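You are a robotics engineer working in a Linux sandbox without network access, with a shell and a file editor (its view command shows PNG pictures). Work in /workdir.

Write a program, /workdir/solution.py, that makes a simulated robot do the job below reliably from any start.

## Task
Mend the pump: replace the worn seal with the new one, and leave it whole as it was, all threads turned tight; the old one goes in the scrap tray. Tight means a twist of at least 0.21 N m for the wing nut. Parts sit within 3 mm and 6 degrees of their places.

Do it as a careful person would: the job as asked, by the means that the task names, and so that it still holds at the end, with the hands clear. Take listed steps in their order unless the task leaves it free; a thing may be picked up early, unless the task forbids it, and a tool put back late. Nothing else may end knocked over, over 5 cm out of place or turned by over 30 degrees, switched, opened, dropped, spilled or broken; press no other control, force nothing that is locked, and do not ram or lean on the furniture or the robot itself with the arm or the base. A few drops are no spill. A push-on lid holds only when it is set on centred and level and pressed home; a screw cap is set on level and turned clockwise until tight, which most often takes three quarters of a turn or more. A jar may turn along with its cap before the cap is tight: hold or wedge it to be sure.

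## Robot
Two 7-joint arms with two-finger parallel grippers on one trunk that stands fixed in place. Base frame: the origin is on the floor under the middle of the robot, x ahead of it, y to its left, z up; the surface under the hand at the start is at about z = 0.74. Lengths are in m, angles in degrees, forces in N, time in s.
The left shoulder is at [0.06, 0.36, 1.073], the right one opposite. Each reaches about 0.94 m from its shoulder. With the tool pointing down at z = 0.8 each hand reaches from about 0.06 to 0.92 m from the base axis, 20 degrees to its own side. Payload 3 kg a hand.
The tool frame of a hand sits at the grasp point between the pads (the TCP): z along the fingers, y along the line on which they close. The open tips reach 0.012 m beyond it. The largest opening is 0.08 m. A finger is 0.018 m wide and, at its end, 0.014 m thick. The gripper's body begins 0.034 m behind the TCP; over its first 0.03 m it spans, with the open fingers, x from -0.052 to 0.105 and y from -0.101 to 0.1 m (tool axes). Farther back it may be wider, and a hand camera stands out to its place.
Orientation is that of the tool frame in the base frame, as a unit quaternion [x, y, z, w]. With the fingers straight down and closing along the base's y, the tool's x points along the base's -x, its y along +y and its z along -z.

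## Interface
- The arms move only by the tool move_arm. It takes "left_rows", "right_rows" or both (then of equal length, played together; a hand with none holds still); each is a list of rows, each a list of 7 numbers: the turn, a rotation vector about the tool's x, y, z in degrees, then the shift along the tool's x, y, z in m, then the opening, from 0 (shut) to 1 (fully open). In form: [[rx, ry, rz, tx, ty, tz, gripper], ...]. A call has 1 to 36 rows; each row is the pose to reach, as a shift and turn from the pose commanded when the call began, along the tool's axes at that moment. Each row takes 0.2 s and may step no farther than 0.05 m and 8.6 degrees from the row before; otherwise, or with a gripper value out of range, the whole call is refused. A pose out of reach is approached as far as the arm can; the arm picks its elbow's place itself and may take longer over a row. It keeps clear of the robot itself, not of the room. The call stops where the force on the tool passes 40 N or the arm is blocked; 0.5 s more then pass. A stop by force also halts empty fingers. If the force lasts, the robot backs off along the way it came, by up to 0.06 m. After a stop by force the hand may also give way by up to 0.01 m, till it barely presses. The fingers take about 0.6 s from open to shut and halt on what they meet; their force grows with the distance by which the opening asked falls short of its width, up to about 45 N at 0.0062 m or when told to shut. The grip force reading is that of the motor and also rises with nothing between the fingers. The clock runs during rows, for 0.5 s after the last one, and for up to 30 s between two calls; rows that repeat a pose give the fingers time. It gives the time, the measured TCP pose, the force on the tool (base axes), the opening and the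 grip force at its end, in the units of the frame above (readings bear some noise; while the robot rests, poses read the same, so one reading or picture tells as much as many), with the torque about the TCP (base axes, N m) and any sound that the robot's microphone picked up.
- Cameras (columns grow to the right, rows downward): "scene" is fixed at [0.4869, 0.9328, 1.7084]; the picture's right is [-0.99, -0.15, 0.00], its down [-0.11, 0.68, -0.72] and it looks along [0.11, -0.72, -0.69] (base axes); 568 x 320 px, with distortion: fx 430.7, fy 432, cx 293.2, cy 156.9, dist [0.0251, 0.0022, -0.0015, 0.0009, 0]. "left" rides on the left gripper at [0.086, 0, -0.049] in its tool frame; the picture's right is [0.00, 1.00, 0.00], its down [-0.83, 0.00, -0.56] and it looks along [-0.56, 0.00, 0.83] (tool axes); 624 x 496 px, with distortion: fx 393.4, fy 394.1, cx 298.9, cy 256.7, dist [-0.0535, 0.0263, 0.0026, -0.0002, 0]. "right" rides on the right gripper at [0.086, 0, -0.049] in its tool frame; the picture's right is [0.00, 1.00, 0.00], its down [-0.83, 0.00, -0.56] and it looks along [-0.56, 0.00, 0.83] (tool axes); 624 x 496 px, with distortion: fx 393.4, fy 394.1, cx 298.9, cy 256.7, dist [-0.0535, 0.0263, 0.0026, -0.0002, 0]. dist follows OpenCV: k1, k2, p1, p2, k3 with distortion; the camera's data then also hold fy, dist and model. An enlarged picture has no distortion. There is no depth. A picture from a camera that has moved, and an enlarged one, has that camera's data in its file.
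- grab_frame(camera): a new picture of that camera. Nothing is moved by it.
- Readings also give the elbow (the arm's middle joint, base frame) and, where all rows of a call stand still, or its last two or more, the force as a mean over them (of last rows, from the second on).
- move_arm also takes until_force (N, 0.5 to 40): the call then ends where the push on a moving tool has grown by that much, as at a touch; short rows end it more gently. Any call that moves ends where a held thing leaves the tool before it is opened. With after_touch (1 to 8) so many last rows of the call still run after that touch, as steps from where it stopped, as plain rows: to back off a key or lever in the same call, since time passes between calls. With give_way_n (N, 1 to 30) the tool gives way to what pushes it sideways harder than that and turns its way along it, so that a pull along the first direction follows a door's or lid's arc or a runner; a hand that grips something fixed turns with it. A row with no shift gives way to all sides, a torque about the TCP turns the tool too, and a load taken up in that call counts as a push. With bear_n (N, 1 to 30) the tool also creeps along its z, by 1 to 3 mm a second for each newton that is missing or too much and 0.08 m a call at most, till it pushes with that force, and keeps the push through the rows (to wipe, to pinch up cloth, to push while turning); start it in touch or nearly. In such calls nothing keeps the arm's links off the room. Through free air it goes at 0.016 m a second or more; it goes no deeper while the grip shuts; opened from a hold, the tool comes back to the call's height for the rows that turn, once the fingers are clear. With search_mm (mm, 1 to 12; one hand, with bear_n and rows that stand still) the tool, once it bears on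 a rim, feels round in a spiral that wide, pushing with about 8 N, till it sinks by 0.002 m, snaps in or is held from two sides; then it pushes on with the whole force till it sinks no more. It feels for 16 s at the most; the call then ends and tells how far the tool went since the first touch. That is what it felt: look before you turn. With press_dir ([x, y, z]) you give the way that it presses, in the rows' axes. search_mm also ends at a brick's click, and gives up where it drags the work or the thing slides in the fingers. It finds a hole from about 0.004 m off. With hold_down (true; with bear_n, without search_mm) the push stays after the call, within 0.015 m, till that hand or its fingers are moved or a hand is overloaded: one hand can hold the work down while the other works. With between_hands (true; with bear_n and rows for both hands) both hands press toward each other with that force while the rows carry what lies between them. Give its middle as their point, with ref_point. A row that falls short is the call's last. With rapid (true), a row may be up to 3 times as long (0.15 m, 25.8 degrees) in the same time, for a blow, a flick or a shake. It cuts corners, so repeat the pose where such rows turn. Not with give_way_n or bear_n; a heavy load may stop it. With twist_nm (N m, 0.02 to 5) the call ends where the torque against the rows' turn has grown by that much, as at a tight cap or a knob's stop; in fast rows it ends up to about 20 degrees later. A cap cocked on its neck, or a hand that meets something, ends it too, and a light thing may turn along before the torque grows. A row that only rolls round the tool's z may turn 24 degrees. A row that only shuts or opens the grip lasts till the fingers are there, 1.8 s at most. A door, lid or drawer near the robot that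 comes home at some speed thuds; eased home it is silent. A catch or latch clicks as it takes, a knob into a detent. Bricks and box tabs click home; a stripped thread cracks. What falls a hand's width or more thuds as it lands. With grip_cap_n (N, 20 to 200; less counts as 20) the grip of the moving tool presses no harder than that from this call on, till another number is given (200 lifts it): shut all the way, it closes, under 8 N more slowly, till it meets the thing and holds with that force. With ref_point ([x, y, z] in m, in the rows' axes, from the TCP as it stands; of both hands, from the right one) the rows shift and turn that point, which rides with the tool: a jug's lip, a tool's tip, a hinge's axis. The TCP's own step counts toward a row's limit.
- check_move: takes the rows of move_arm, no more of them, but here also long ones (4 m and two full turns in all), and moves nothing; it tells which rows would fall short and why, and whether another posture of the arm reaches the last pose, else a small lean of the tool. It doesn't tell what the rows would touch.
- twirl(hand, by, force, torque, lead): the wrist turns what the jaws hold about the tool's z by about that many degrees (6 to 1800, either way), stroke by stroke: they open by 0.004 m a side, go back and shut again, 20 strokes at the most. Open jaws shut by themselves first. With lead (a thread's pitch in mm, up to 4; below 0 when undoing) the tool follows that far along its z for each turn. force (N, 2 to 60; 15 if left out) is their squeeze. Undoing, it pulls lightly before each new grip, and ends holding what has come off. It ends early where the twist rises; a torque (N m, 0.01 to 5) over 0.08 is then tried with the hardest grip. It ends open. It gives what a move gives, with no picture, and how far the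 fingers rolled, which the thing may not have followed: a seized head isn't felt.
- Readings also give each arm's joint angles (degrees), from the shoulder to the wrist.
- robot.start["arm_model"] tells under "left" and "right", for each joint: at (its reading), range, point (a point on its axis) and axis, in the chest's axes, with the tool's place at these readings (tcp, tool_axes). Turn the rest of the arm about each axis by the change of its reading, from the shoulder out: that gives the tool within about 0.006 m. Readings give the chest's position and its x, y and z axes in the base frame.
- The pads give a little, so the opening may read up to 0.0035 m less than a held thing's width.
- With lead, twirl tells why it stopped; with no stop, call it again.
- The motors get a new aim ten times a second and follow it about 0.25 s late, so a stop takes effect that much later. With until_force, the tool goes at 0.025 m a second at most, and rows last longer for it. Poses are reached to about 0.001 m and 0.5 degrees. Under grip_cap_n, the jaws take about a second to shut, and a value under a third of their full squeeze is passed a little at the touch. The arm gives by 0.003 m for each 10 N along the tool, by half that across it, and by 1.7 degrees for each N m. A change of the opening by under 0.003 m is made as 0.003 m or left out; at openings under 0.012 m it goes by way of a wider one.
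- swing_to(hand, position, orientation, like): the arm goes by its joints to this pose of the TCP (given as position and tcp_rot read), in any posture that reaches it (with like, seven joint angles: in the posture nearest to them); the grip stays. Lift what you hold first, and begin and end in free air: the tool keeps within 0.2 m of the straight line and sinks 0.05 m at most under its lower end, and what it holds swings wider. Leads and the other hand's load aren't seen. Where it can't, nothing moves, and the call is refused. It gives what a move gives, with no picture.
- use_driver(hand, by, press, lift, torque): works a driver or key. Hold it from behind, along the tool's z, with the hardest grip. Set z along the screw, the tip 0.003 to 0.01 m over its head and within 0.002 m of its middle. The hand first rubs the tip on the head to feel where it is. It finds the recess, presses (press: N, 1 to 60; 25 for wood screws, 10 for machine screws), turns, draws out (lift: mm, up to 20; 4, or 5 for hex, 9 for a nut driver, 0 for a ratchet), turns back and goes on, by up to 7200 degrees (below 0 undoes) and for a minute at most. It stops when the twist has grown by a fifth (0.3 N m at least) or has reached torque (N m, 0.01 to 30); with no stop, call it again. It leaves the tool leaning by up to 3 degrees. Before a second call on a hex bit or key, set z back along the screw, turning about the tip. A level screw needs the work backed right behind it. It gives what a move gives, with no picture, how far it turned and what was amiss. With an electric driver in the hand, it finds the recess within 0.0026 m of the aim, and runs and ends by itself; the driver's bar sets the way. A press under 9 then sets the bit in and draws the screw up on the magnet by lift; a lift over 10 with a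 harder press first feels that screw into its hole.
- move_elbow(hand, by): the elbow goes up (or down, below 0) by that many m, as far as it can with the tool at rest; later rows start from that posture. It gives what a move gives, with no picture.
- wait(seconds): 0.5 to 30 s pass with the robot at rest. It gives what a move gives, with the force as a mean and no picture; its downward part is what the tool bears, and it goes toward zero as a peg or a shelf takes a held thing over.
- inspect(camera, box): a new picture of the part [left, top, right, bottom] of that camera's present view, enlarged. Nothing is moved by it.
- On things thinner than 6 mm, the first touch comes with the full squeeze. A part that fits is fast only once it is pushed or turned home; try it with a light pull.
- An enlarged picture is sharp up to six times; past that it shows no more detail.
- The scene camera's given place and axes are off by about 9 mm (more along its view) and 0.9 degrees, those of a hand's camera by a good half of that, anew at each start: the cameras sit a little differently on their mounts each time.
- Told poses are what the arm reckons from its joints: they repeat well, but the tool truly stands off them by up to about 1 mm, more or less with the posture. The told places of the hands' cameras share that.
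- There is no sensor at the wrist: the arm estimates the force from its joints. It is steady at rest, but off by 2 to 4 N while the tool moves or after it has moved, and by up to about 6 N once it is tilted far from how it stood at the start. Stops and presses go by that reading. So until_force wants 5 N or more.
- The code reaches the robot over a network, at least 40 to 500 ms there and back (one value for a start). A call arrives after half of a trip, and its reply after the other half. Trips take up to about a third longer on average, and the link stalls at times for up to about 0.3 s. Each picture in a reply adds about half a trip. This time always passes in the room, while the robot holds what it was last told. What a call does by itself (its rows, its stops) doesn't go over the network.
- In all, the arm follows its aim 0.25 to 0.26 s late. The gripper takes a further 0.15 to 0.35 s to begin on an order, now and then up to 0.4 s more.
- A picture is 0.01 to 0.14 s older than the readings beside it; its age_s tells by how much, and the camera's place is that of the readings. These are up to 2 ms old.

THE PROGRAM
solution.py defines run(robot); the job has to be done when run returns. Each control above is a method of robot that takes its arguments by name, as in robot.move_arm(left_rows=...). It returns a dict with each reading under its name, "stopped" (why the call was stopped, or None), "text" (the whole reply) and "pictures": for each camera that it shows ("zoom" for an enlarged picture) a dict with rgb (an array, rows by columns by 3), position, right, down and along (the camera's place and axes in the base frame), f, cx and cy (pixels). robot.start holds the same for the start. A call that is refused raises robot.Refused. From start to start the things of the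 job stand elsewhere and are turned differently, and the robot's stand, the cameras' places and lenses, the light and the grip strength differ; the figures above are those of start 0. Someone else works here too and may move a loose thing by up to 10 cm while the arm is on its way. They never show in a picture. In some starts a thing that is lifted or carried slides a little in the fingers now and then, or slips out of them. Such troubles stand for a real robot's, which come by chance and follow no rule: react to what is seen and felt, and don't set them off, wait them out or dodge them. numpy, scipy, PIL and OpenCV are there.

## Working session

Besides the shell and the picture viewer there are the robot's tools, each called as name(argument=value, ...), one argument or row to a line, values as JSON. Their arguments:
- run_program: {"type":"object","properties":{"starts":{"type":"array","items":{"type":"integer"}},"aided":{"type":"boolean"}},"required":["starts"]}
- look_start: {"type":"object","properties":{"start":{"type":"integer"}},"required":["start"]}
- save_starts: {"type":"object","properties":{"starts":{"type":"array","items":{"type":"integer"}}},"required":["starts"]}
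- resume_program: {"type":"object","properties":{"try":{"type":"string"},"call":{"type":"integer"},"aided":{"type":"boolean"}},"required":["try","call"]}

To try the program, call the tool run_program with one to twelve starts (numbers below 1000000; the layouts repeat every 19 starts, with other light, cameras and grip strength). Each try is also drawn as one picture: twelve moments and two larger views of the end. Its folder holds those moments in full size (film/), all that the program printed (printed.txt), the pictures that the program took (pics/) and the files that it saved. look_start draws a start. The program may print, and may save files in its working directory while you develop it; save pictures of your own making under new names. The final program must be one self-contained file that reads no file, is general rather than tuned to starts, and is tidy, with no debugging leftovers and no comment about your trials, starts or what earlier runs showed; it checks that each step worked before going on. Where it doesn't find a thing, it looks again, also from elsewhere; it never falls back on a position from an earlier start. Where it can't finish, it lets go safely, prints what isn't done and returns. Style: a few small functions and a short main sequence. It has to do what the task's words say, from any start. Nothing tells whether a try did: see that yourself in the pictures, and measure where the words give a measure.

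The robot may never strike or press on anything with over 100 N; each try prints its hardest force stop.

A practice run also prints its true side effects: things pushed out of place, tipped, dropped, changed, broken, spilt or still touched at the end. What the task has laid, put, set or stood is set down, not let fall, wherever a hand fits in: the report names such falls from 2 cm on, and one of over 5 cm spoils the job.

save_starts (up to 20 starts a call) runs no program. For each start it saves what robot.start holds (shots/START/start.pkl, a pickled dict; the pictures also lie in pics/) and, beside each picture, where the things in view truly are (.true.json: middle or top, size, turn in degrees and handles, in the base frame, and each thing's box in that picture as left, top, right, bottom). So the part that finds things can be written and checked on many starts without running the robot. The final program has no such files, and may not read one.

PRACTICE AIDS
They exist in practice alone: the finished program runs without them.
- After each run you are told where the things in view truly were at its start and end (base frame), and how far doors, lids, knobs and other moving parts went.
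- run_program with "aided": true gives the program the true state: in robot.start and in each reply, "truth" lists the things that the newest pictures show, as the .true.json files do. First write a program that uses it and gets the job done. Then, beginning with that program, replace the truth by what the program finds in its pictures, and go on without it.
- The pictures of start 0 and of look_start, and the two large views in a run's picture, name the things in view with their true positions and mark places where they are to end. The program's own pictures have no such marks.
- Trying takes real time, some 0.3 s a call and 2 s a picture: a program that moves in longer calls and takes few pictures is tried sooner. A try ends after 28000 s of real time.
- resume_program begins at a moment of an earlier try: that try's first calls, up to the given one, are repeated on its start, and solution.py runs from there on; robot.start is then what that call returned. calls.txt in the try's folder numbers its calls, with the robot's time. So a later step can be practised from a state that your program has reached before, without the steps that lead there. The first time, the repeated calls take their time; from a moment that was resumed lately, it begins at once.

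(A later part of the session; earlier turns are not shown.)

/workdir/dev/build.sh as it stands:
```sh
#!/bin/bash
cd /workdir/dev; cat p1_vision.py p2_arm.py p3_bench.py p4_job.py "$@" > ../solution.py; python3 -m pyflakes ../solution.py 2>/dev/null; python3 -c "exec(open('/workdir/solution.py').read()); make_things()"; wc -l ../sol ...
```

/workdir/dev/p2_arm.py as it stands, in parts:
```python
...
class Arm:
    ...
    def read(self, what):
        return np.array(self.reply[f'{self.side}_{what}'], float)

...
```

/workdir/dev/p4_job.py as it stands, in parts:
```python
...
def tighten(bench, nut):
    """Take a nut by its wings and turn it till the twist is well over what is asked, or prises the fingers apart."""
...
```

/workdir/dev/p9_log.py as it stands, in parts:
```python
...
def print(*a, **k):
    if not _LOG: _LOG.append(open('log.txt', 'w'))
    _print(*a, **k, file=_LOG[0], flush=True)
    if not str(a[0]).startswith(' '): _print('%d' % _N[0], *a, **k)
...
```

```bash
cd /workdir/dev; cat > chk.py <<'E'
import sys, re, glob
for d in sorted(glob.glob('/workdir/runs/%s_start*' % sys.argv[1])):
    log = open(d + '/log.txt').read(); row = []
    for name in ('worn seal', 'new seal', 'impeller', 'retainer', 'casing', 'wing nut 1', 'wing nut 2', 'wing nut 3'):
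        m = re.findall(r'spot %s span \S+ agree (\S+) .*?(?:TRUE \[\S+ \S+ (\S+)\] yaw \S+ tilt (\S+))?\s*$' % name, log, re.M)
        row.append('%s/%s/%s' % m[-1] if m else '-')
    tz = [max(map(float, re.findall(r'Tz (\S+)', part))) for part in re.findall(r'grip<tighten.*?let_go<tighten', log, re.S)]
    low = min(map(float, re.findall(r'held .*? agree (\S+)', log)), default=0)
    print(d[-3:], *row, 'Tz', tz, 'held>=%.2f' % low, 'snap' * ('snap' in log))
E
python3 chk.py 058; python3 chk.py 059
```

```text
454 0.77/0.751/0 0.80/0.796/0 0.53/0.812/0 0.78/0.828/0 0.62/0.823/0 0.65/0.826/0 0.65/0.826/0 0.55/0.826/0 Tz [0.69, 0.59, 0.58] held>=0.46 snap
462 0.75/0.751/0 0.85/0.796/0 0.70/0.812/0 0.74/0.828/0 0.56/0.823/0 0.66/0.826/0 0.63/0.826/0 0.58/0.826/0 Tz [0.61, 0.56, 0.6] held>=0.52 snap
463 0.71/0.751/0 0.78/0.796/0 0.68/0.812/0 0.72/0.828/0 0.57/0.823/0 0.63/0.826/0 0.65/0.826/0 0.47/0.826/0 Tz [0.45, 0.53, 0.61] held>=0.43 snap
464 0.72/0.751/0 0.76/0.796/0 0.65/0.812/0 0.76/0.828/0 0.58/0.823/0 0.60/0.826/0 0.62/0.826/0 0.57/0.826/0 Tz [0.8, 0.66, 0.76] held>=0.49 snap
465 0.74/0.751/0 0.81/0.796/0 0.55/0.812/0 0.76/0.828/0 0.56/0.823/0 0.59/0.826/0 0.59/0.826/0 0.52/0.826/0 Tz [0.61, 0.56, 0.52] held>=0.48 snap
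466 0.75/0.751/0 0.76/0.796/0 0.51/0.812/0 0.73/0.828/0 0.56/0.823/0 0.63/0.826/0 0.58/0.826/0 0.59/0.826/0 Tz [0.63, 0.66, 0.68] held>=0.50 snap
467 0.72/0.751/0 0.84/0.796/0 0.56/0.812/0 0.76/0.828/0 0.63/0.823/0 0.58/0.826/0 0.60/0.826/0 0.56/0.826/0 Tz [0.62, 0.7, 0.69] held>=0.49 snap
468 0.74/0.751/0 0.83/0.796/0 0.57/0.812/0 0.79/0.828/0 0.60/0.823/0 0.60/0.826/0 0.65/0.826/0 0.60/0.826/0 Tz [0.84, 0.77, 0.67] held>=0.47 snap
469 0.75/0.751/0 0.85/0.796/0 0.55/0.812/0 0.79/0.828/0 0.59/0.823/0 0.60/0.826/0 0.63/0.826/0 0.55/0.826/0 Tz [0.63, 0.72, 0.79] held>=0.44 snap
470 0.75/0.751/0 0.85/0.796/0 0.54/0.812/0 0.77/0.828/0 0.60/0.823/0 0.61/0.826/0 0.60/0.826/0 0.55/0.826/0 Tz [0.67, 0.65, 0.65] held>=0.47 snap
471 0.74/0.751/0 0.82/0.796/0 0.68/0.812/0 0.74/0.828/0 0.58/0.823/0 0.60/0.826/0 0.68/0.826/0 0.58/0.826/0 Tz [0.61, 0.57, 0.63] held>=0.45 snap
472 0.73/0.751/0 0.82/0.796/0 0.57/0.812/0 0.78/0.828/0 0.63/0.823/0 0.61/0.826/0 0.62/0.826/0 0.55/0.826/0 Tz [0.71, 0.66, 0.68] held>=0.45 snap
473 0.77/0.751/0 0.76/0.796/0 0.55/0.812/0 0.79/0.828/0 0.63/0.823/0 0.58/0.826/0 0.64/0.826/0 0.54/0.826/0 Tz [0.56, 0.63, 0.65] held>=0.51 snap
474 0.71/0.751/0 0.83/0.796/0 0.71/0.812/0 0.77/0.828/0 0.60/0.823/0 0.62/0.826/0 0.63/0.826/0 0.54/0.826/0 Tz [0.76, 0.84, 0.66] held>=0.48 snap
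475 0.73/0.751/0 0.83/0.796/0 0.56/0.812/0 0.80/0.828/0 0.62/0.823/0 0.64/0.826/0 0.64/0.826/0 0.53/0.826/0 Tz [0.77, 0.78, 0.88] held>=0.46 snap
476 0.69/0.751/0 0.81/0.796/0 0.66/0.812/0 0.79/0.828/0 0.55/0.823/0 0.59/0.826/0 0.63/0.826/0 0.57/0.826/0 Tz [0.68, 0.86, 1.04] held>=0.50 snap
477 0.69/0.751/0 0.77/0.796/0 0.55/0.812/0 0.75/0.828/0 0.57/0.823/0 0.60/0.826/0 0.65/0.826/0 0.56/0.826/0 Tz [0.82, 0.72, 0.67] held>=0.52 snap
478 0.65/0.751/0 0.82/0.796/0 0.62/0.812/0 0.79/0.828/0 0.60/0.823/0 0.59/0.826/0 0.62/0.826/0 0.57/0.826/0 Tz [0.62, 0.64, 0.95] held>=0.47 snap
479 0.66/0.751/0 0.80/0.796/0 0.64/0.812/0 0.69/0.828/0 0.57/0.823/0 0.57/0.826/0 0.67/0.826/0 0.53/0.826/0 Tz [0.62, 0.63, 0.61] held>=0.53 snap
480 0.69/0.751/0 0.83/0.796/0 0.52/0.812/0 0.76/0.828/0 0.61/0.823/0 0.62/0.826/0 0.60/0.826/0 0.56/0.826/0 Tz [0.9, 0.75, 0.68] held>=0.48 snap
481 0.73/0.751/0 0.83/0.796/0 0.68/0.812/0 0.79/0.828/0 0.57/0.823/0 0.62/0.826/0 0.61/0.826/0 0.52/0.826/0 Tz [0.59, 0.6, 0.75] held>=0.49 snap
482 0.75/0.751/0 0.84/0.796/0 0.57/0.812/0 0.75/0.828/0 0.58/0.823/0 0.64/0.826/0 0.65/0.826/0 0.52/0.826/0 Tz [0.73, 0.6, 0.67] held>=0.49 snap
483 0.66/0.751/0 0.83/0.796/0 0.61/0.812/0 0.79/0.828/0 0.57/0.823/0 0.57/0.826/0 0.64/0.826/0 0.52/0.826/0 Tz [0.71, 0.72, 0.69] held>=0.52 snap
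484 0.70/0.751/0 0.81/0.796/0 0.62/0.812/0 0.75/0.828/0 0.57/0.823/0 0.61/0.826/0 0.62/0.826/0 0.55/0.826/0 Tz [0.78, 0.68, 0.72] held>=0.44 snap
```

run_program(
  starts=[485,486,487,488,489,490,491,492,493,494,495,496],
  aided=true,
)

```text
start 485: the program ran to its end; ended at 1282 s after 457 calls; force stops 0; side effects: none; picture: runs/060_start485/film.png
truly, at the start (base frame, m): new seal middle [0.543, -0.045, 0.747], turned 39.0 degrees; three eared casing middle [0.726, 0.06, 0.823], turned -90.0 degrees; impeller retainer middle [0.725, 0.06, 0.828], turned -90.0 degrees; wing nut middle [0.776, 0.06, 0.826], turned -90.0 degrees; wing nut middle [0.703, 0.106, 0.826], turned -90.0 degrees; wing nut middle [0.703, 0.014, 0.826], turned -90.0 degrees; scrap top [0.749, -0.166, 0.744], turned 164.0 degrees; scrap tray middle [0.749, -0.166, 0.751], turned 164.0 degrees; leaflet middle [0.963, 0.02, 0.873], turned -84.0 degrees
truly, at the end (base frame, m): three eared casing middle [0.726, 0.06, 0.823], turned -90.0 degrees; impeller retainer middle [0.725, 0.06, 0.828], turned -93.0 degrees; wing nut middle [0.776, 0.06, 0.826], turned -43.0 degrees; wing nut middle [0.703, 0.106, 0.826], turned 33.0 degrees; wing nut middle [0.703, 0.014, 0.826], turned 16.0 degrees; worn seal middle [0.749, -0.165, 0.751], turned -83.0 degrees; scrap top [0.749, -0.166, 0.744], turned 164.0 degrees
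198 Trying again: the impeller is not where it was
218 found impeller [ 583. -208.  751.] tilt 2 in 20 calls TRUE [0.583, -0.208, 0.749] yaw -93.0 tilt 0
229 Trying again: the impeller left the fingers
235 found impeller [ 525. -201.  748.] tilt 0 in 6 calls TRUE [0.525, -0.2, 0.749] yaw -92.0 tilt 0
455 The pump is mended and the worn seal is in the tray.

start 486: the program ran to its end; ended at 1183 s after 450 calls; force stops 0; side effects: none; picture: runs/060_start486/film.png
truly, at the start (base frame, m): new seal middle [0.657, 0.157, 0.747], turned 103.0 degrees; three eared casing middle [0.726, 0.01, 0.823], turned -90.0 degrees; wing nut middle [0.776, 0.01, 0.826], turned -90.0 degrees; wing nut middle [0.703, 0.056, 0.826], turned -90.0 degrees; wing nut middle [0.703, -0.036, 0.826], turned -90.0 degrees; scrap top [0.601, -0.11, 0.744], turned -14.0 degrees; scrap tray middle [0.601, -0.11, 0.751], turned -14.0 degrees
truly, at the end (base frame, m): new seal middle [0.725, 0.009, 0.796], turned 90.0 degrees; three eared casing middle [0.726, 0.01, 0.823], turned -90.0 degrees; wing nut middle [0.776, 0.01, 0.826], turned -40.0 degrees; wing nut middle [0.703, 0.056, 0.826], turned 27.0 degrees; wing nut middle [0.703, -0.036, 0.826], turned 19.0 degrees; worn seal middle [0.6, -0.107, 0.751], turned -100.0 degrees; scrap top [0.601, -0.11, 0.744], turned -14.0 degrees
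85 Trying again: the wing nut 2 left the fingers
121 found wing nut 2 [636. -31. 748.] tilt 0 in 36 calls TRUE [0.636, -0.03, 0.748] yaw 37.0 tilt 0
448 The pump is mended and the worn seal is in the tray.

start 487: the program ran to its end; ended at 976 s after 401 calls; force stops 0; side effects: none; picture: runs/060_start487/film.png
truly, at the start (base frame, m): new seal middle [0.655, -0.117, 0.747], turned -174.0 degrees; three eared casing middle [0.676, 0.01, 0.823], turned -90.0 degrees; wing nut middle [0.726, 0.01, 0.826], turned -90.0 degrees; wing nut middle [0.653, 0.056, 0.826], turned -90.0 degrees; wing nut middle [0.653, -0.036, 0.826], turned -90.0 degrees; scrap top [0.735, -0.24, 0.744], turned -90.0 degrees; scrap tray middle [0.735, -0.24, 0.751], turned -90.0 degrees
truly, at the end (base frame, m): new seal middle [0.675, 0.01, 0.796], turned -134.0 degrees; three eared casing middle [0.676, 0.01, 0.823], turned -90.0 degrees; wing nut middle [0.726, 0.01, 0.826], turned -24.0 degrees; wing nut middle [0.653, 0.056, 0.826], turned 46.0 degrees; wing nut middle [0.653, -0.036, 0.826], turned 34.0 degrees; worn seal middle [0.737, -0.236, 0.751], turned -83.0 degrees; scrap top [0.735, -0.24, 0.744], turned -90.0 degrees
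399 The pump is mended and the worn seal is in the tray.

start 488: the program ran to its end; ended at 1137 s after 413 calls; force stops 0; side effects: none; picture: runs/060_start488/film.png
truly, at the start (base frame, m): new seal middle [0.609, 0.214, 0.747], turned 60.0 degrees; three eared casing middle [0.626, 0.06, 0.823], turned -90.0 degrees; impeller retainer middle [0.625, 0.06, 0.828], turned -90.0 degrees; wing nut middle [0.676, 0.06, 0.826], turned -90.0 degrees; wing nut middle [0.603, 0.106, 0.826], turned -90.0 degrees; wing nut middle [0.603, 0.014, 0.826], turned -90.0 degrees; scrap top [0.685, -0.19, 0.744], turned -90.0 degrees; scrap tray middle [0.685, -0.19, 0.751], turned -90.0 degrees; leaflet middle [0.851, 0.148, 0.873], turned -82.0 degrees
truly, at the end (base frame, m): new seal middle [0.625, 0.06, 0.796], turned 71.0 degrees; three eared casing middle [0.626, 0.06, 0.823], turned -90.0 degrees; impeller retainer middle [0.625, 0.06, 0.828], turned -94.0 degrees; wing nut middle [0.676, 0.06, 0.826], turned -39.0 degrees; wing nut middle [0.603, 0.106, 0.826], turned 18.0 degrees; wing nut middle [0.603, 0.014, 0.826], turned 32.0 degrees; worn seal middle [0.687, -0.189, 0.751], turned -84.0 degrees; scrap top [0.685, -0.19, 0.744], turned -90.0 degrees
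411 The pump is mended and the worn seal is in the tray.

start 489: the program ran to its end; ended at 1073 s after 401 calls; force stops 0; side effects: none; picture: runs/060_start489/film.png
truly, at the start (base frame, m): new seal middle [0.607, 0.007, 0.747], turned 66.0 degrees; three eared casing middle [0.626, 0.16, 0.823], turned -90.0 degrees; wing nut middle [0.676, 0.16, 0.826], turned -90.0 degrees; wing nut middle [0.603, 0.206, 0.826], turned -90.0 degrees; wing nut middle [0.603, 0.114, 0.826], turned -90.0 degrees; scrap top [0.685, -0.09, 0.744], turned -90.0 degrees; scrap tray middle [0.685, -0.09, 0.751], turned -90.0 degrees; leaflet middle [0.902, 0.129, 0.873], turned -91.0 degrees
truly, at the end (base frame, m): new seal middle [0.625, 0.16, 0.796], turned 75.0 degrees; three eared casing middle [0.626, 0.16, 0.823], turned -89.0 degrees; wing nut middle [0.676, 0.16, 0.826], turned -28.0 degrees; wing nut middle [0.603, 0.206, 0.826], turned 48.0 degrees; wing nut middle [0.603, 0.114, 0.826], turned 36.0 degrees; worn seal middle [0.684, -0.088, 0.751], turned -82.0 degrees; scrap top [0.685, -0.09, 0.744], turned -90.0 degrees
399 The pump is mended and the worn seal is in the tray.

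start 490: the program ran to its end; ended at 1128 s after 420 calls; force stops 0; side effects: none; picture: runs/060_start490/film.png
truly, at the start (base frame, m): new seal middle [0.805, -0.002, 0.747], turned 128.0 degrees; three eared casing middle [0.726, 0.11, 0.823], turned -90.0 degrees; impeller retainer middle [0.725, 0.11, 0.828], turned -90.0 degrees; wing nut middle [0.776, 0.11, 0.826], turned -90.0 degrees; wing nut middle [0.703, 0.156, 0.826], turned -90.0 degrees; wing nut middle [0.703, 0.064, 0.826], turned -90.0 degrees; scrap top [0.785, -0.14, 0.744], turned -90.0 degrees
truly, at the end (base frame, m): new seal middle [0.725, 0.11, 0.796], turned -73.0 degrees; three eared casing middle [0.726, 0.11, 0.823], turned -89.0 degrees; impeller retainer middle [0.725, 0.11, 0.828], turned -94.0 degrees; wing nut middle [0.776, 0.11, 0.826], turned -34.0 degrees; wing nut middle [0.703, 0.156, 0.826], turned 36.0 degrees; wing nut middle [0.703, 0.064, 0.826], turned 33.0 degrees; worn seal middle [0.786, -0.14, 0.751], turned -91.0 degrees; scrap top [0.785, -0.14, 0.744], turned -90.0 degrees
418 The pump is mended and the worn seal is in the tray.

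start 491: the program ran to its end; ended at 1078 s after 433 calls; force stops 0; side effects: none; picture: runs/060_start491/film.png
truly, at the start (base frame, m): new seal middle [0.719, -0.047, 0.747], turned -134.0 degrees; three eared casing middle [0.676, 0.11, 0.823], turned -90.0 degrees; impeller retainer middle [0.675, 0.11, 0.828], turned -90.0 degrees; wing nut middle [0.726, 0.11, 0.826], turned -90.0 degrees; wing nut middle [0.653, 0.156, 0.826], turned -90.0 degrees; wing nut middle [0.653, 0.064, 0.826], turned -90.0 degrees; scrap top [0.735, -0.14, 0.744], turned -90.0 degrees; scrap tray middle [0.735, -0.14, 0.751], turned -90.0 degrees
truly, at the end (base frame, m): new seal middle [0.675, 0.109, 0.796], turned -90.0 degrees; three eared casing middle [0.676, 0.11, 0.823], turned -90.0 degrees; impeller retainer middle [0.675, 0.11, 0.828], turned -94.0 degrees; wing nut middle [0.726, 0.11, 0.826], turned -34.0 degrees; wing nut middle [0.653, 0.156, 0.826], turned 45.0 degrees; wing nut middle [0.653, 0.064, 0.826], turned 33.0 degrees; worn seal middle [0.736, -0.138, 0.751], turned -93.0 degrees; scrap top [0.735, -0.14, 0.744], turned -90.0 degrees
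431 The pump is mended and the worn seal is in the tray.

start 492: the program ran to its end; ended at 1189 s after 438 calls; force stops 0; side effects: none; picture: runs/060_start492/film.png
truly, at the start (base frame, m): new seal middle [0.801, -0.073, 0.747], turned -151.0 degrees; three eared casing middle [0.776, 0.11, 0.823], turned -90.0 degrees; wing nut middle [0.826, 0.11, 0.826], turned -90.0 degrees; wing nut middle [0.753, 0.156, 0.826], turned -90.0 degrees; wing nut middle [0.753, 0.064, 0.826], turned -90.0 degrees; scrap top [0.69, -0.092, 0.744], turned -100.0 degrees; scrap tray middle [0.69, -0.092, 0.751], turned -100.0 degrees
truly, at the end (base frame, m): new seal middle [0.775, 0.109, 0.796], turned -45.0 degrees; three eared casing middle [0.775, 0.11, 0.823], turned -89.0 degrees; wing nut middle [0.826, 0.11, 0.826], turned -23.0 degrees; wing nut middle [0.753, 0.156, 0.826], turned 37.0 degrees; wing nut middle [0.753, 0.064, 0.826], turned 30.0 degrees; worn seal middle [0.691, -0.093, 0.751], turned -82.0 degrees; scrap top [0.69, -0.092, 0.744], turned -100.0 degrees
225 Trying again: the retainer is not where it was
244 found retainer [552. -28. 747.] tilt 0 in 19 calls TRUE [0.552, -0.027, 0.747] yaw -93.0 tilt 0
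436 The pump is mended and the worn seal is in the tray.

start 493: the program ran to its end; ended at 1055 s after 411 calls; force stops 0; side effects: none; picture: runs/060_start493/film.png
truly, at the start (base frame, m): new seal middle [0.712, 0.161, 0.747], turned -147.0 degrees; three eared casing middle [0.626, 0.11, 0.823], turned -90.0 degrees; wing nut middle [0.676, 0.11, 0.826], turned -90.0 degrees; wing nut middle [0.603, 0.156, 0.826], turned -90.0 degrees; wing nut middle [0.603, 0.064, 0.826], turned -90.0 degrees; scrap top [0.6, -0.091, 0.744], turned 92.0 degrees; scrap tray middle [0.6, -0.091, 0.751], turned 92.0 degrees; leaflet middle [0.88, 0.183, 0.873], turned -80.0 degrees
truly, at the end (base frame, m): new seal middle [0.625, 0.11, 0.796], turned -168.0 degrees; three eared casing middle [0.626, 0.11, 0.823], turned -90.0 degrees; wing nut middle [0.676, 0.11, 0.826], turned -32.0 degrees; wing nut middle [0.603, 0.156, 0.826], turned 44.0 degrees; wing nut middle [0.603, 0.064, 0.826], turned 29.0 degrees; worn seal middle [0.602, -0.09, 0.751], turned -87.0 degrees; scrap top [0.6, -0.091, 0.744], turned 92.0 degrees
409 The pump is mended and the worn seal is in the tray.

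start 494: the program ran to its end; ended at 989 s after 408 calls; force stops 0; side effects: none; picture: runs/060_start494/film.png
truly, at the start (base frame, m): new seal middle [0.571, -0.064, 0.747], turned 117.0 degrees; three eared casing middle [0.676, 0.16, 0.823], turned -90.0 degrees; impeller retainer middle [0.675, 0.16, 0.828], turned -90.0 degrees; wing nut middle [0.726, 0.16, 0.826], turned -90.0 degrees; wing nut middle [0.653, 0.206, 0.826], turned -90.0 degrees; wing nut middle [0.653, 0.114, 0.826], turned -90.0 degrees; scrap top [0.723, 0.007, 0.744], turned -88.0 degrees; scrap tray middle [0.723, 0.007, 0.751], turned -88.0 degrees
truly, at the end (base frame, m): three eared casing middle [0.676, 0.16, 0.823], turned -90.0 degrees; impeller retainer middle [0.675, 0.16, 0.828], turned -94.0 degrees; wing nut middle [0.726, 0.16, 0.826], turned -27.0 degrees; wing nut middle [0.653, 0.206, 0.826], turned 43.0 degrees; wing nut middle [0.653, 0.114, 0.826], turned 25.0 degrees; worn seal middle [0.724, 0.006, 0.751], turned -88.0 degrees; scrap top [0.723, 0.007, 0.744], turned -88.0 degrees
187 Trying again: the impeller is not where it was
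198 found impeller [423. -12. 749.] tilt 0 in 11 calls TRUE [0.423, -0.012, 0.749] yaw -90.0 tilt 0
406 The pump is mended and the worn seal is in the tray.

start 495: the program ran to its end; ended at 959 s after 395 calls; force stops 0; side effects: none; picture: runs/060_start495/film.png
truly, at the start (base frame, m): new seal middle [0.744, 0.272, 0.747], turned 35.0 degrees; three eared casing middle [0.776, 0.16, 0.823], turned -90.0 degrees; wing nut middle [0.826, 0.16, 0.826], turned -90.0 degrees; wing nut middle [0.753, 0.206, 0.826], turned -90.0 degrees; wing nut middle [0.753, 0.114, 0.826], turned -90.0 degrees; scrap top [0.673, 0.028, 0.744], turned -44.0 degrees; scrap tray middle [0.673, 0.028, 0.751], turned -44.0 degrees
truly, at the end (base frame, m): new seal middle [0.775, 0.16, 0.796], turned -45.0 degrees; three eared casing middle [0.776, 0.16, 0.823], turned -90.0 degrees; wing nut middle [0.826, 0.16, 0.826], turned -30.0 degrees; wing nut middle [0.753, 0.206, 0.826], turned 38.0 degrees; wing nut middle [0.753, 0.114, 0.826], turned 29.0 degrees; worn seal middle [0.675, 0.028, 0.751], turned -74.0 degrees; scrap top [0.673, 0.028, 0.744], turned -44.0 degrees
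393 The pump is mended and the worn seal is in the tray.

start 496: the program ran to its end; ended at 1046 s after 430 calls; force stops 0; side effects: none; picture: runs/060_start496/film.png
truly, at the start (base frame, m): new seal middle [0.735, 0.166, 0.747], turned -3.0 degrees; three eared casing middle [0.626, 0.21, 0.823], turned -90.0 degrees; wing nut middle [0.676, 0.21, 0.826], turned -90.0 degrees; wing nut middle [0.603, 0.256, 0.826], turned -90.0 degrees; wing nut middle [0.603, 0.164, 0.826], turned -90.0 degrees; scrap top [0.685, -0.04, 0.744], turned -90.0 degrees; scrap tray middle [0.685, -0.04, 0.751], turned -90.0 degrees; leaflet middle [0.899, 0.115, 0.873], turned -85.0 degrees
truly, at the end (base frame, m): three eared casing middle [0.627, 0.21, 0.823], turned -90.0 degrees; wing nut middle [0.676, 0.21, 0.826], turned -41.0 degrees; wing nut middle [0.603, 0.256, 0.826], turned 41.0 degrees; wing nut middle [0.603, 0.164, 0.826], turned -31.0 degrees; worn seal middle [0.688, -0.038, 0.751], turned -88.0 degrees; scrap top [0.685, -0.04, 0.744], turned -90.0 degrees
170 Trying again: the new seal is not where it was
194 found new seal [744. 108. 747.] tilt 0 in 24 calls TRUE [0.745, 0.107, 0.747] yaw -3.0 tilt 0
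428 The pump is mended and the worn seal is in the tray.
```

```bash
cd /workdir/dev; python3 chk.py 060
```

```text
485 0.75/0.751/0 0.82/0.796/0 0.57/0.812/0 0.78/0.828/0 0.61/0.823/0 0.61/0.826/0 0.59/0.826/0 0.56/0.826/0 Tz [0.56, 0.58, 0.55] held>=0.48 snap
486 0.66/0.751/0 0.85/0.796/0 0.54/0.812/0 0.80/0.828/0 0.55/0.823/0 0.57/0.826/0 0.56/0.826/0 0.52/0.826/0 Tz [0.62, 0.45, 0.46] held>=0.45 snap
487 0.75/0.751/0 0.83/0.796/0 0.64/0.812/0 0.74/0.828/0 0.59/0.823/0 0.62/0.826/0 0.64/0.826/0 0.52/0.826/0 Tz [0.62, 0.71, 0.56] held>=0.43 snap
488 0.74/0.751/0 0.85/0.796/0 0.65/0.812/0 0.80/0.828/0 0.58/0.823/0 0.58/0.826/0 0.67/0.826/0 0.54/0.826/0 Tz [0.84, 0.72, 0.88] held>=0.46 snap
489 0.69/0.751/0 0.85/0.796/0 0.65/0.812/0 0.81/0.828/0 0.56/0.823/0 0.60/0.826/0 0.64/0.826/0 0.55/0.826/0 Tz [0.65, 0.58, 0.59] held>=0.48 snap
490 0.69/0.751/0 0.82/0.796/0 0.66/0.812/0 0.78/0.828/0 0.58/0.823/0 0.64/0.826/0 0.70/0.826/0 0.59/0.826/0 Tz [0.79, 0.75, 0.82] held>=0.46 snap
491 0.71/0.751/0 0.81/0.796/0 0.66/0.812/0 0.60/0.828/0 0.57/0.823/0 0.62/0.826/0 0.55/0.826/0 0.56/0.826/0 Tz [0.63, 0.62, 0.71] held>=0.49 snap
492 0.73/0.751/0 0.79/0.796/0 0.62/0.812/0 0.71/0.828/0 0.57/0.823/0 0.61/0.826/0 0.67/0.826/0 0.58/0.826/0 Tz [0.59, 0.66, 0.74] held>=0.49 snap
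493 0.67/0.751/0 0.79/0.796/0 0.68/0.812/0 0.71/0.828/0 0.58/0.823/0 0.62/0.826/0 0.65/0.826/0 0.56/0.826/0 Tz [0.53, 0.4, 0.46] held>=0.48 snap
494 0.67/0.751/0 0.81/0.796/0 0.63/0.812/0 0.74/0.828/0 0.59/0.823/0 0.61/0.826/0 0.59/0.826/0 0.56/0.826/0 Tz [0.59, 0.72, 0.68] held>=0.50 snap
495 0.70/0.751/0 0.80/0.796/0 0.68/0.812/0 0.79/0.828/0 0.53/0.823/0 0.60/0.826/0 0.68/0.826/0 0.58/0.826/0 Tz [0.74, 0.79, 0.84] held>=0.47 snap
496 0.70/0.751/0 0.80/0.796/0 0.53/0.812/0 0.82/0.828/0 0.59/0.823/0 0.62/0.826/0 0.60/0.826/0 0.49/0.826/0 Tz [0.8, 0.76, 0.7] held>=0.48 snap
```

```bash
cd /workdir/dev; grep -n "run_down\|tighten\|wing nut 2" /workdir/runs/060_start496/log.txt | awk -F: '$1>335 && $1<400' | cut -c1-190 | tail -32; echo; grep "tighten" /workdir/runs/060_start493/log.txt | cut -c1-160; grep -v lookout /workdir/runs/060_start491/log.txt | grep -A3 "hunt" | cut -c1-200
```

```text
345:  350 867s l run_down<screw_on n8 [0.6028 0.1639 0.8343] [   0.1   -0.1 -115.5] F [-0.2, 0.7, 2.9] Tz 0.02 gap 0.0107  
346:  351 872s l run_down<screw_on n15 [0.6027 0.1635 0.8332] [-0.  -0.2 64.7] F [0.2, 0.3, 1.1] Tz 0.08 gap 0.011  
347:  352 874s l run_down<screw_on n8 [0.6032 0.1642 0.8326] [   0.4    0.1 -115.6] F [1.9, 2.6, 1.2] Tz 0.07 gap 0.011  
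348:  353 879s l run_down<screw_on n15 [0.6031 0.1641 0.8332] [-0.2 -0.1 64.6] F [1.8, 2.2, 2.3] Tz 0.06 gap 0.011  
349:  354 881s l run_down<screw_on n8 [0.6029 0.1638 0.8329] [   0.3   -0.1 -115.1] F [0.9, 1.9, 3.7] Tz 0.0 gap 0.0107  
350:  355 886s l run_down<screw_on n15 [0.6028 0.1637 0.8327] [-0.2 -0.1 64.8] F [2.7, -0.7, 0.3] Tz 0.09 gap 0.011  
351:  356 887s l run_down<screw_on n8 [0.6024 0.164  0.8325] [ 0.2 -0.  -5.2] F [1.8, -1.1, 1.4] Tz 0.03 gap 0.0113  stopped in row 5 (left hand): the torque grew by the amount asked; the co
354:    359 spot wing nut 2 span 0.004 agree 0.56 [0.6033 0.1638 0.8176] yaw 173.5 tilt 0 moved [0.6 0.  0. ] TRUE [0.603, 0.164, 0.826] yaw -6.0 tilt 0
355:  360 893s l settle<tighten n2 [0.603  0.1635 0.8604] [ 0.2 -0.1 -6.8] F [0.5, 1.0, 0.6] Tz 0.06 gap 0.0171  
357:  362 896s l lower<tighten n8 [0.603  0.1637 0.8408] [ 0.2 -0.1 -6.7] F [-0.5, 1.1, 1.6] Tz 0.1 gap 0.0171  
358:  363 897s l grip<tighten n2 [0.603  0.1638 0.8408] [ 0.2 -0.1 -6.7] F [0.0, 0.9, 1.6] Tz 0.14 gap 0.002  
359:  364 898s l tighten<screw_on n2 [0.603  0.1638 0.8408] [  0.2  -0.1 -10.8] F [0.9, -0.5, 1.7] Tz 0.42 gap 0.002  
360:  365 900s l tighten<screw_on n2 [0.603  0.1638 0.8408] [  0.2  -0.1 -15.9] F [1.2, -0.4, 0.9] Tz 0.54 gap 0.002  
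361:  366 900s l tighten<screw_on n2 [0.603  0.1638 0.8408] [  0.1  -0.1 -20.7] F [0.0, -0.2, 1.9] Tz 0.6 gap 0.0023  
362:  367 902s l tighten<screw_on n2 [0.603  0.1638 0.8408] [  0.1  -0.1 -25.5] F [0.8, 0.3, 1.7] Tz 0.63 gap 0.0023  
363:  368 903s l tighten<screw_on n2 [0.603  0.1638 0.8408] [  0.1  -0.1 -30.4] F [-0.8, -0.7, 1.6] Tz 0.63 gap 0.0023  
364:  369 904s l tighten<screw_on n2 [0.603  0.1639 0.8408] [  0.1  -0.1 -35.5] F [1.0, 0.9, 1.6] Tz 0.76 gap 0.0026  
366:  371 907s l let_go<tighten n3 [0.6031 0.164  0.8908] [ -0.1  -0.2 -36.5] F [-0.6, 0.8, 0.7] Tz 0.09 gap 0.0168  
367:    372 spot wing nut 2 span 0.004 agree 0.60 [0.6029 0.1636 0.8176] yaw -31.4 tilt 0 moved [ 0.2 -0.2  0. ] TRUE [0.603, 0.164, 0.826] yaw -31.0 tilt 0
387:  390 944s l run_down<screw_on n15 [0.6028 0.2563 0.8376] [ 0.1 -0.2 79.7] F [1.9, 0.5, 1.1] Tz 0.08 gap 0.011  
388:  391 946s l run_down<screw_on n8 [0.6028 0.2562 0.837 ] [   0.2   -0.  -100.6] F [0.2, 2.6, 1.4] Tz 0.13 gap 0.011  
389:  392 951s l run_down<screw_on n15 [0.6028 0.2556 0.8372] [ 0.1 -0.2 79.6] F [3.0, 0.8, 1.6] Tz 0.21 gap 0.011  
390:  393 953s l run_down<screw_on n8 [0.6031 0.2568 0.8366] [   0.1   -0.2 -100.9] F [2.7, 3.0, 0.9] Tz 0.27 gap 0.011  
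391:  394 957s l run_down<screw_on n15 [0.6028 0.2561 0.8372] [-0.2 -0.1 79.3] F [2.8, -0.4, 1.8] Tz 0.08 gap 0.011  
392:  395 960s l run_down<screw_on n8 [0.6028 0.2565 0.8369] [   0.     0.  -100.3] F [1.2, 0.7, 3.4] Tz 0.08 gap 0.0107  
393:  396 964s l run_down<screw_on n15 [0.6028 0.2556 0.8364] [ 0.1 -0.2 79.6] F [2.1, 0.3, 0.8] Tz 0.07 gap 0.011  
394:  397 967s l run_down<screw_on n8 [0.6029 0.2568 0.8359] [   0.2   -0.  -100.9] F [3.0, 2.2, 1.0] Tz 0.13 gap 0.011  
395:  398 972s l run_down<screw_on n15 [0.6028 0.256  0.8359] [-0.1 -0.4 79.8] F [3.0, 0.3, 1.0] Tz 0.11 gap 0.011  
396:  399 974s l run_down<screw_on n8 [0.603  0.2567 0.8352] [   0.     0.  -100.8] F [1.4, 3.2, 1.9] Tz -0.04 gap 0.011  
397:  400 979s l run_down<screw_on n15 [0.6029 0.2558 0.8353] [ 0.1 -0.1 79.6] F [2.0, 0.4, 1.1] Tz 0.1 gap 0.011  
398:  401 981s l run_down<screw_on n8 [0.6029 0.2566 0.8352] [   0.3   -0.2 -100.7] F [2.3, 4.1, 0.9] Tz 0.08 gap 0.011  
399:  402 986s l run_down<screw_on n15 [0.6029 0.2559 0.8346] [-0.2 -0.1 79.4] F [2.3, 1.7, 0.9] Tz 0.11 gap 0.011  

  291 770s l settle<tighten n2 [0.6757 0.11   0.861 ] [  0.1   0.1 -12.6] F [0.2, -3.0, 2.4] Tz -0.23 gap 0.0163  
  293 774s l lower<tighten n8 [0.676  0.1096 0.8413] [  0.1   0.1 -12.2] F [1.1, -2.0, 3.1] Tz -0.24 gap 0.0163  
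  294 775s l grip<tighten n2 [0.676  0.1098 0.8414] [  0.1   0.1 -12.2] F [-0.2, -1.1, 3.4] Tz -0.17 gap 0.0022  
  295 776s l tighten<screw_on n2 [0.676  0.1098 0.8414] [  0.    0.1 -16.6] F [1.7, -2.9, 2.3] Tz 0.31 gap 0.0022  
  296 778s l tighten<screw_on n2 [0.676  0.1097 0.8414] [  0.    0.1 -21.3] F [1.1, -2.1, 1.3] Tz 0.28 gap 0.0022  
  297 779s l tighten<screw_on n2 [0.676  0.1098 0.8414] [  0.    0.  -26.2] F [0.2, -2.1, 3.1] Tz 0.44 gap 0.0022  
  298 780s l tighten<screw_on n2 [0.676  0.1098 0.8415] [  0.    0.1 -31.3] F [2.0, -2.4, 3.0] Tz 0.48 gap 0.003  
  299 781s l tighten<screw_on n2 [0.676  0.1098 0.8415] [  0.    0.  -36.1] F [1.5, -3.0, 3.9] Tz 0.53 gap 0.0033  
  300 782s l tighten<screw_on n2 [0.676  0.1097 0.8415] [  0.   0. -41.] F [-1.2, -2.4, 5.5] Tz 0.41 gap 0.0044  
  302 785s l let_go<tighten n3 [0.6757 0.1099 0.8915] [  0.    0.  -41.9] F [1.0, -3.0, 0.3] Tz -0.22 gap 0.0163  
  345 904s l settle<tighten n3 [0.6042 0.064  0.8609] [ 0.1  0.  51. ] F [0.2, -3.1, 3.2] Tz -0.06 gap 0.0178  
  347 908s l lower<tighten n8 [0.604  0.0642 0.8415] [ 0.1  0.  51.4] F [-0.7, -2.1, 3.8] Tz -0.16 gap 0.0178  
  348 909s l grip<tighten n2 [0.604  0.0642 0.8414] [ 0.1  0.  51.2] F [-1.0, -2.3, 3.7] Tz -0.29 gap 0.0022  
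  349 910s l tighten<screw_on n2 [0.6041 0.0642 0.8414] [ 0.   0.  46.9] F [0.1, -2.5, 2.5] Tz 0.22 gap 0.0022  
  350 911s l tighten<screw_on n2 [0.6041 0.0641 0.8414] [ 0.  -0.1 41.9] F [-0.5, -3.6, 3.2] Tz 0.14 gap 0.0022  
  351 912s l tighten<screw_on n2 [0.6041 0.064  0.8414] [ 0.2 -0.2 37.2] F [0.3, -1.3, 3.0] Tz 0.32 gap 0.0022  
  352 914s l tighten<screw_on n2 [0.6042 0.064  0.8414] [ 0.2 -0.2 32.4] F [-0.4, -1.6, 2.7] Tz 0.28 gap 0.0026  
  353 915s l tighten<screw_on n2 [0.6042 0.064  0.8415] [ 0.   0.  27.3] F [-0.1, -1.3, 3.1] Tz 0.4 gap 0.0033  
  354 916s l tighten<screw_on n2 [0.6043 0.064  0.8415] [ 0.  -0.1 22.4] F [0.0, -2.8, 3.0] Tz 0.33 gap 0.0037  
  356 919s l let_go<tighten n3 [0.6037 0.0634 0.8911] [ 0.  -0.1 21.4] F [1.3, -2.4, 2.4] Tz -0.22 gap 0.0166  
  399 1037s l settle<tighten n5 [0.6042 0.1562 0.8607] [-0.2  0.2 53.9] F [0.1, -2.2, 1.4] Tz -0.21 gap 0.0185  
  401 1040s l lower<tighten n8 [0.6043 0.1557 0.8411] [-0.2  0.1 53.8] F [1.3, -1.0, 2.0] Tz -0.01 gap 0.0185  
  402 1041s l grip<tighten n2 [0.6039 0.1561 0.8411] [-0.1  0.2 53.7] F [-1.3, 0.0, 2.6] Tz -0.13 gap 0.0022  
  403 1042s l tighten<screw_on n2 [0.6039 0.1561 0.8411] [-0.1  0.3 50.1] F [-2.2, -0.2, 3.2] Tz 0.46 gap 0.0022  
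  404 1044s l tighten<screw_on n2 [0.6039 0.1561 0.8412] [ 0.2  0.2 45. ] F [-2.0, -0.1, 2.6] Tz 0.36 gap 0.003  
  405 1045s l tighten<screw_on n2 [0.6039 0.1561 0.8413] [ 0.  -0.1 39.9] F [-2.5, 0.3, 3.1] Tz 0.46 gap 0.0033  
  406 1046s l tighten<screw_on n2 [0.6039 0.1561 0.8413] [ 0.3 -0.  34.9] F [-2.8, -1.4, 4.6] Tz 0.46 gap 0.0044  
  408 1049s l let_go<tighten n3 [0.604  0.1554 0.8909] [ 0.1 -0.1 33.8] F [-1.2, -2.5, 2.1] Tz -0.11 gap 0.0163  
```

```bash
cd /workdir/dev; cat inj.py; echo "INJECT.update({'new seal': (0.7, 1), 'impeller': (0.4, 1), 'retainer': (0.3, 1), 'wing nut': (0.15, 1), 'worn seal': (0.4, 1), 'casing': (0.15, 1)}); LIMIT[0] = 1300" > inj.py; ./build.sh p9_log.py inj.py; rm -f /workdir/runs/04[0-7]*/log.pkl
```

```text
INJECT = {'wing nut': (.25, 2), 'casing': (.3, 1), 'retainer': (.5, 2), 'impeller': (.4, 1), 'worn seal': (.6, 2), 'new seal': (.6, 2)}
1456 ../solution.py
```

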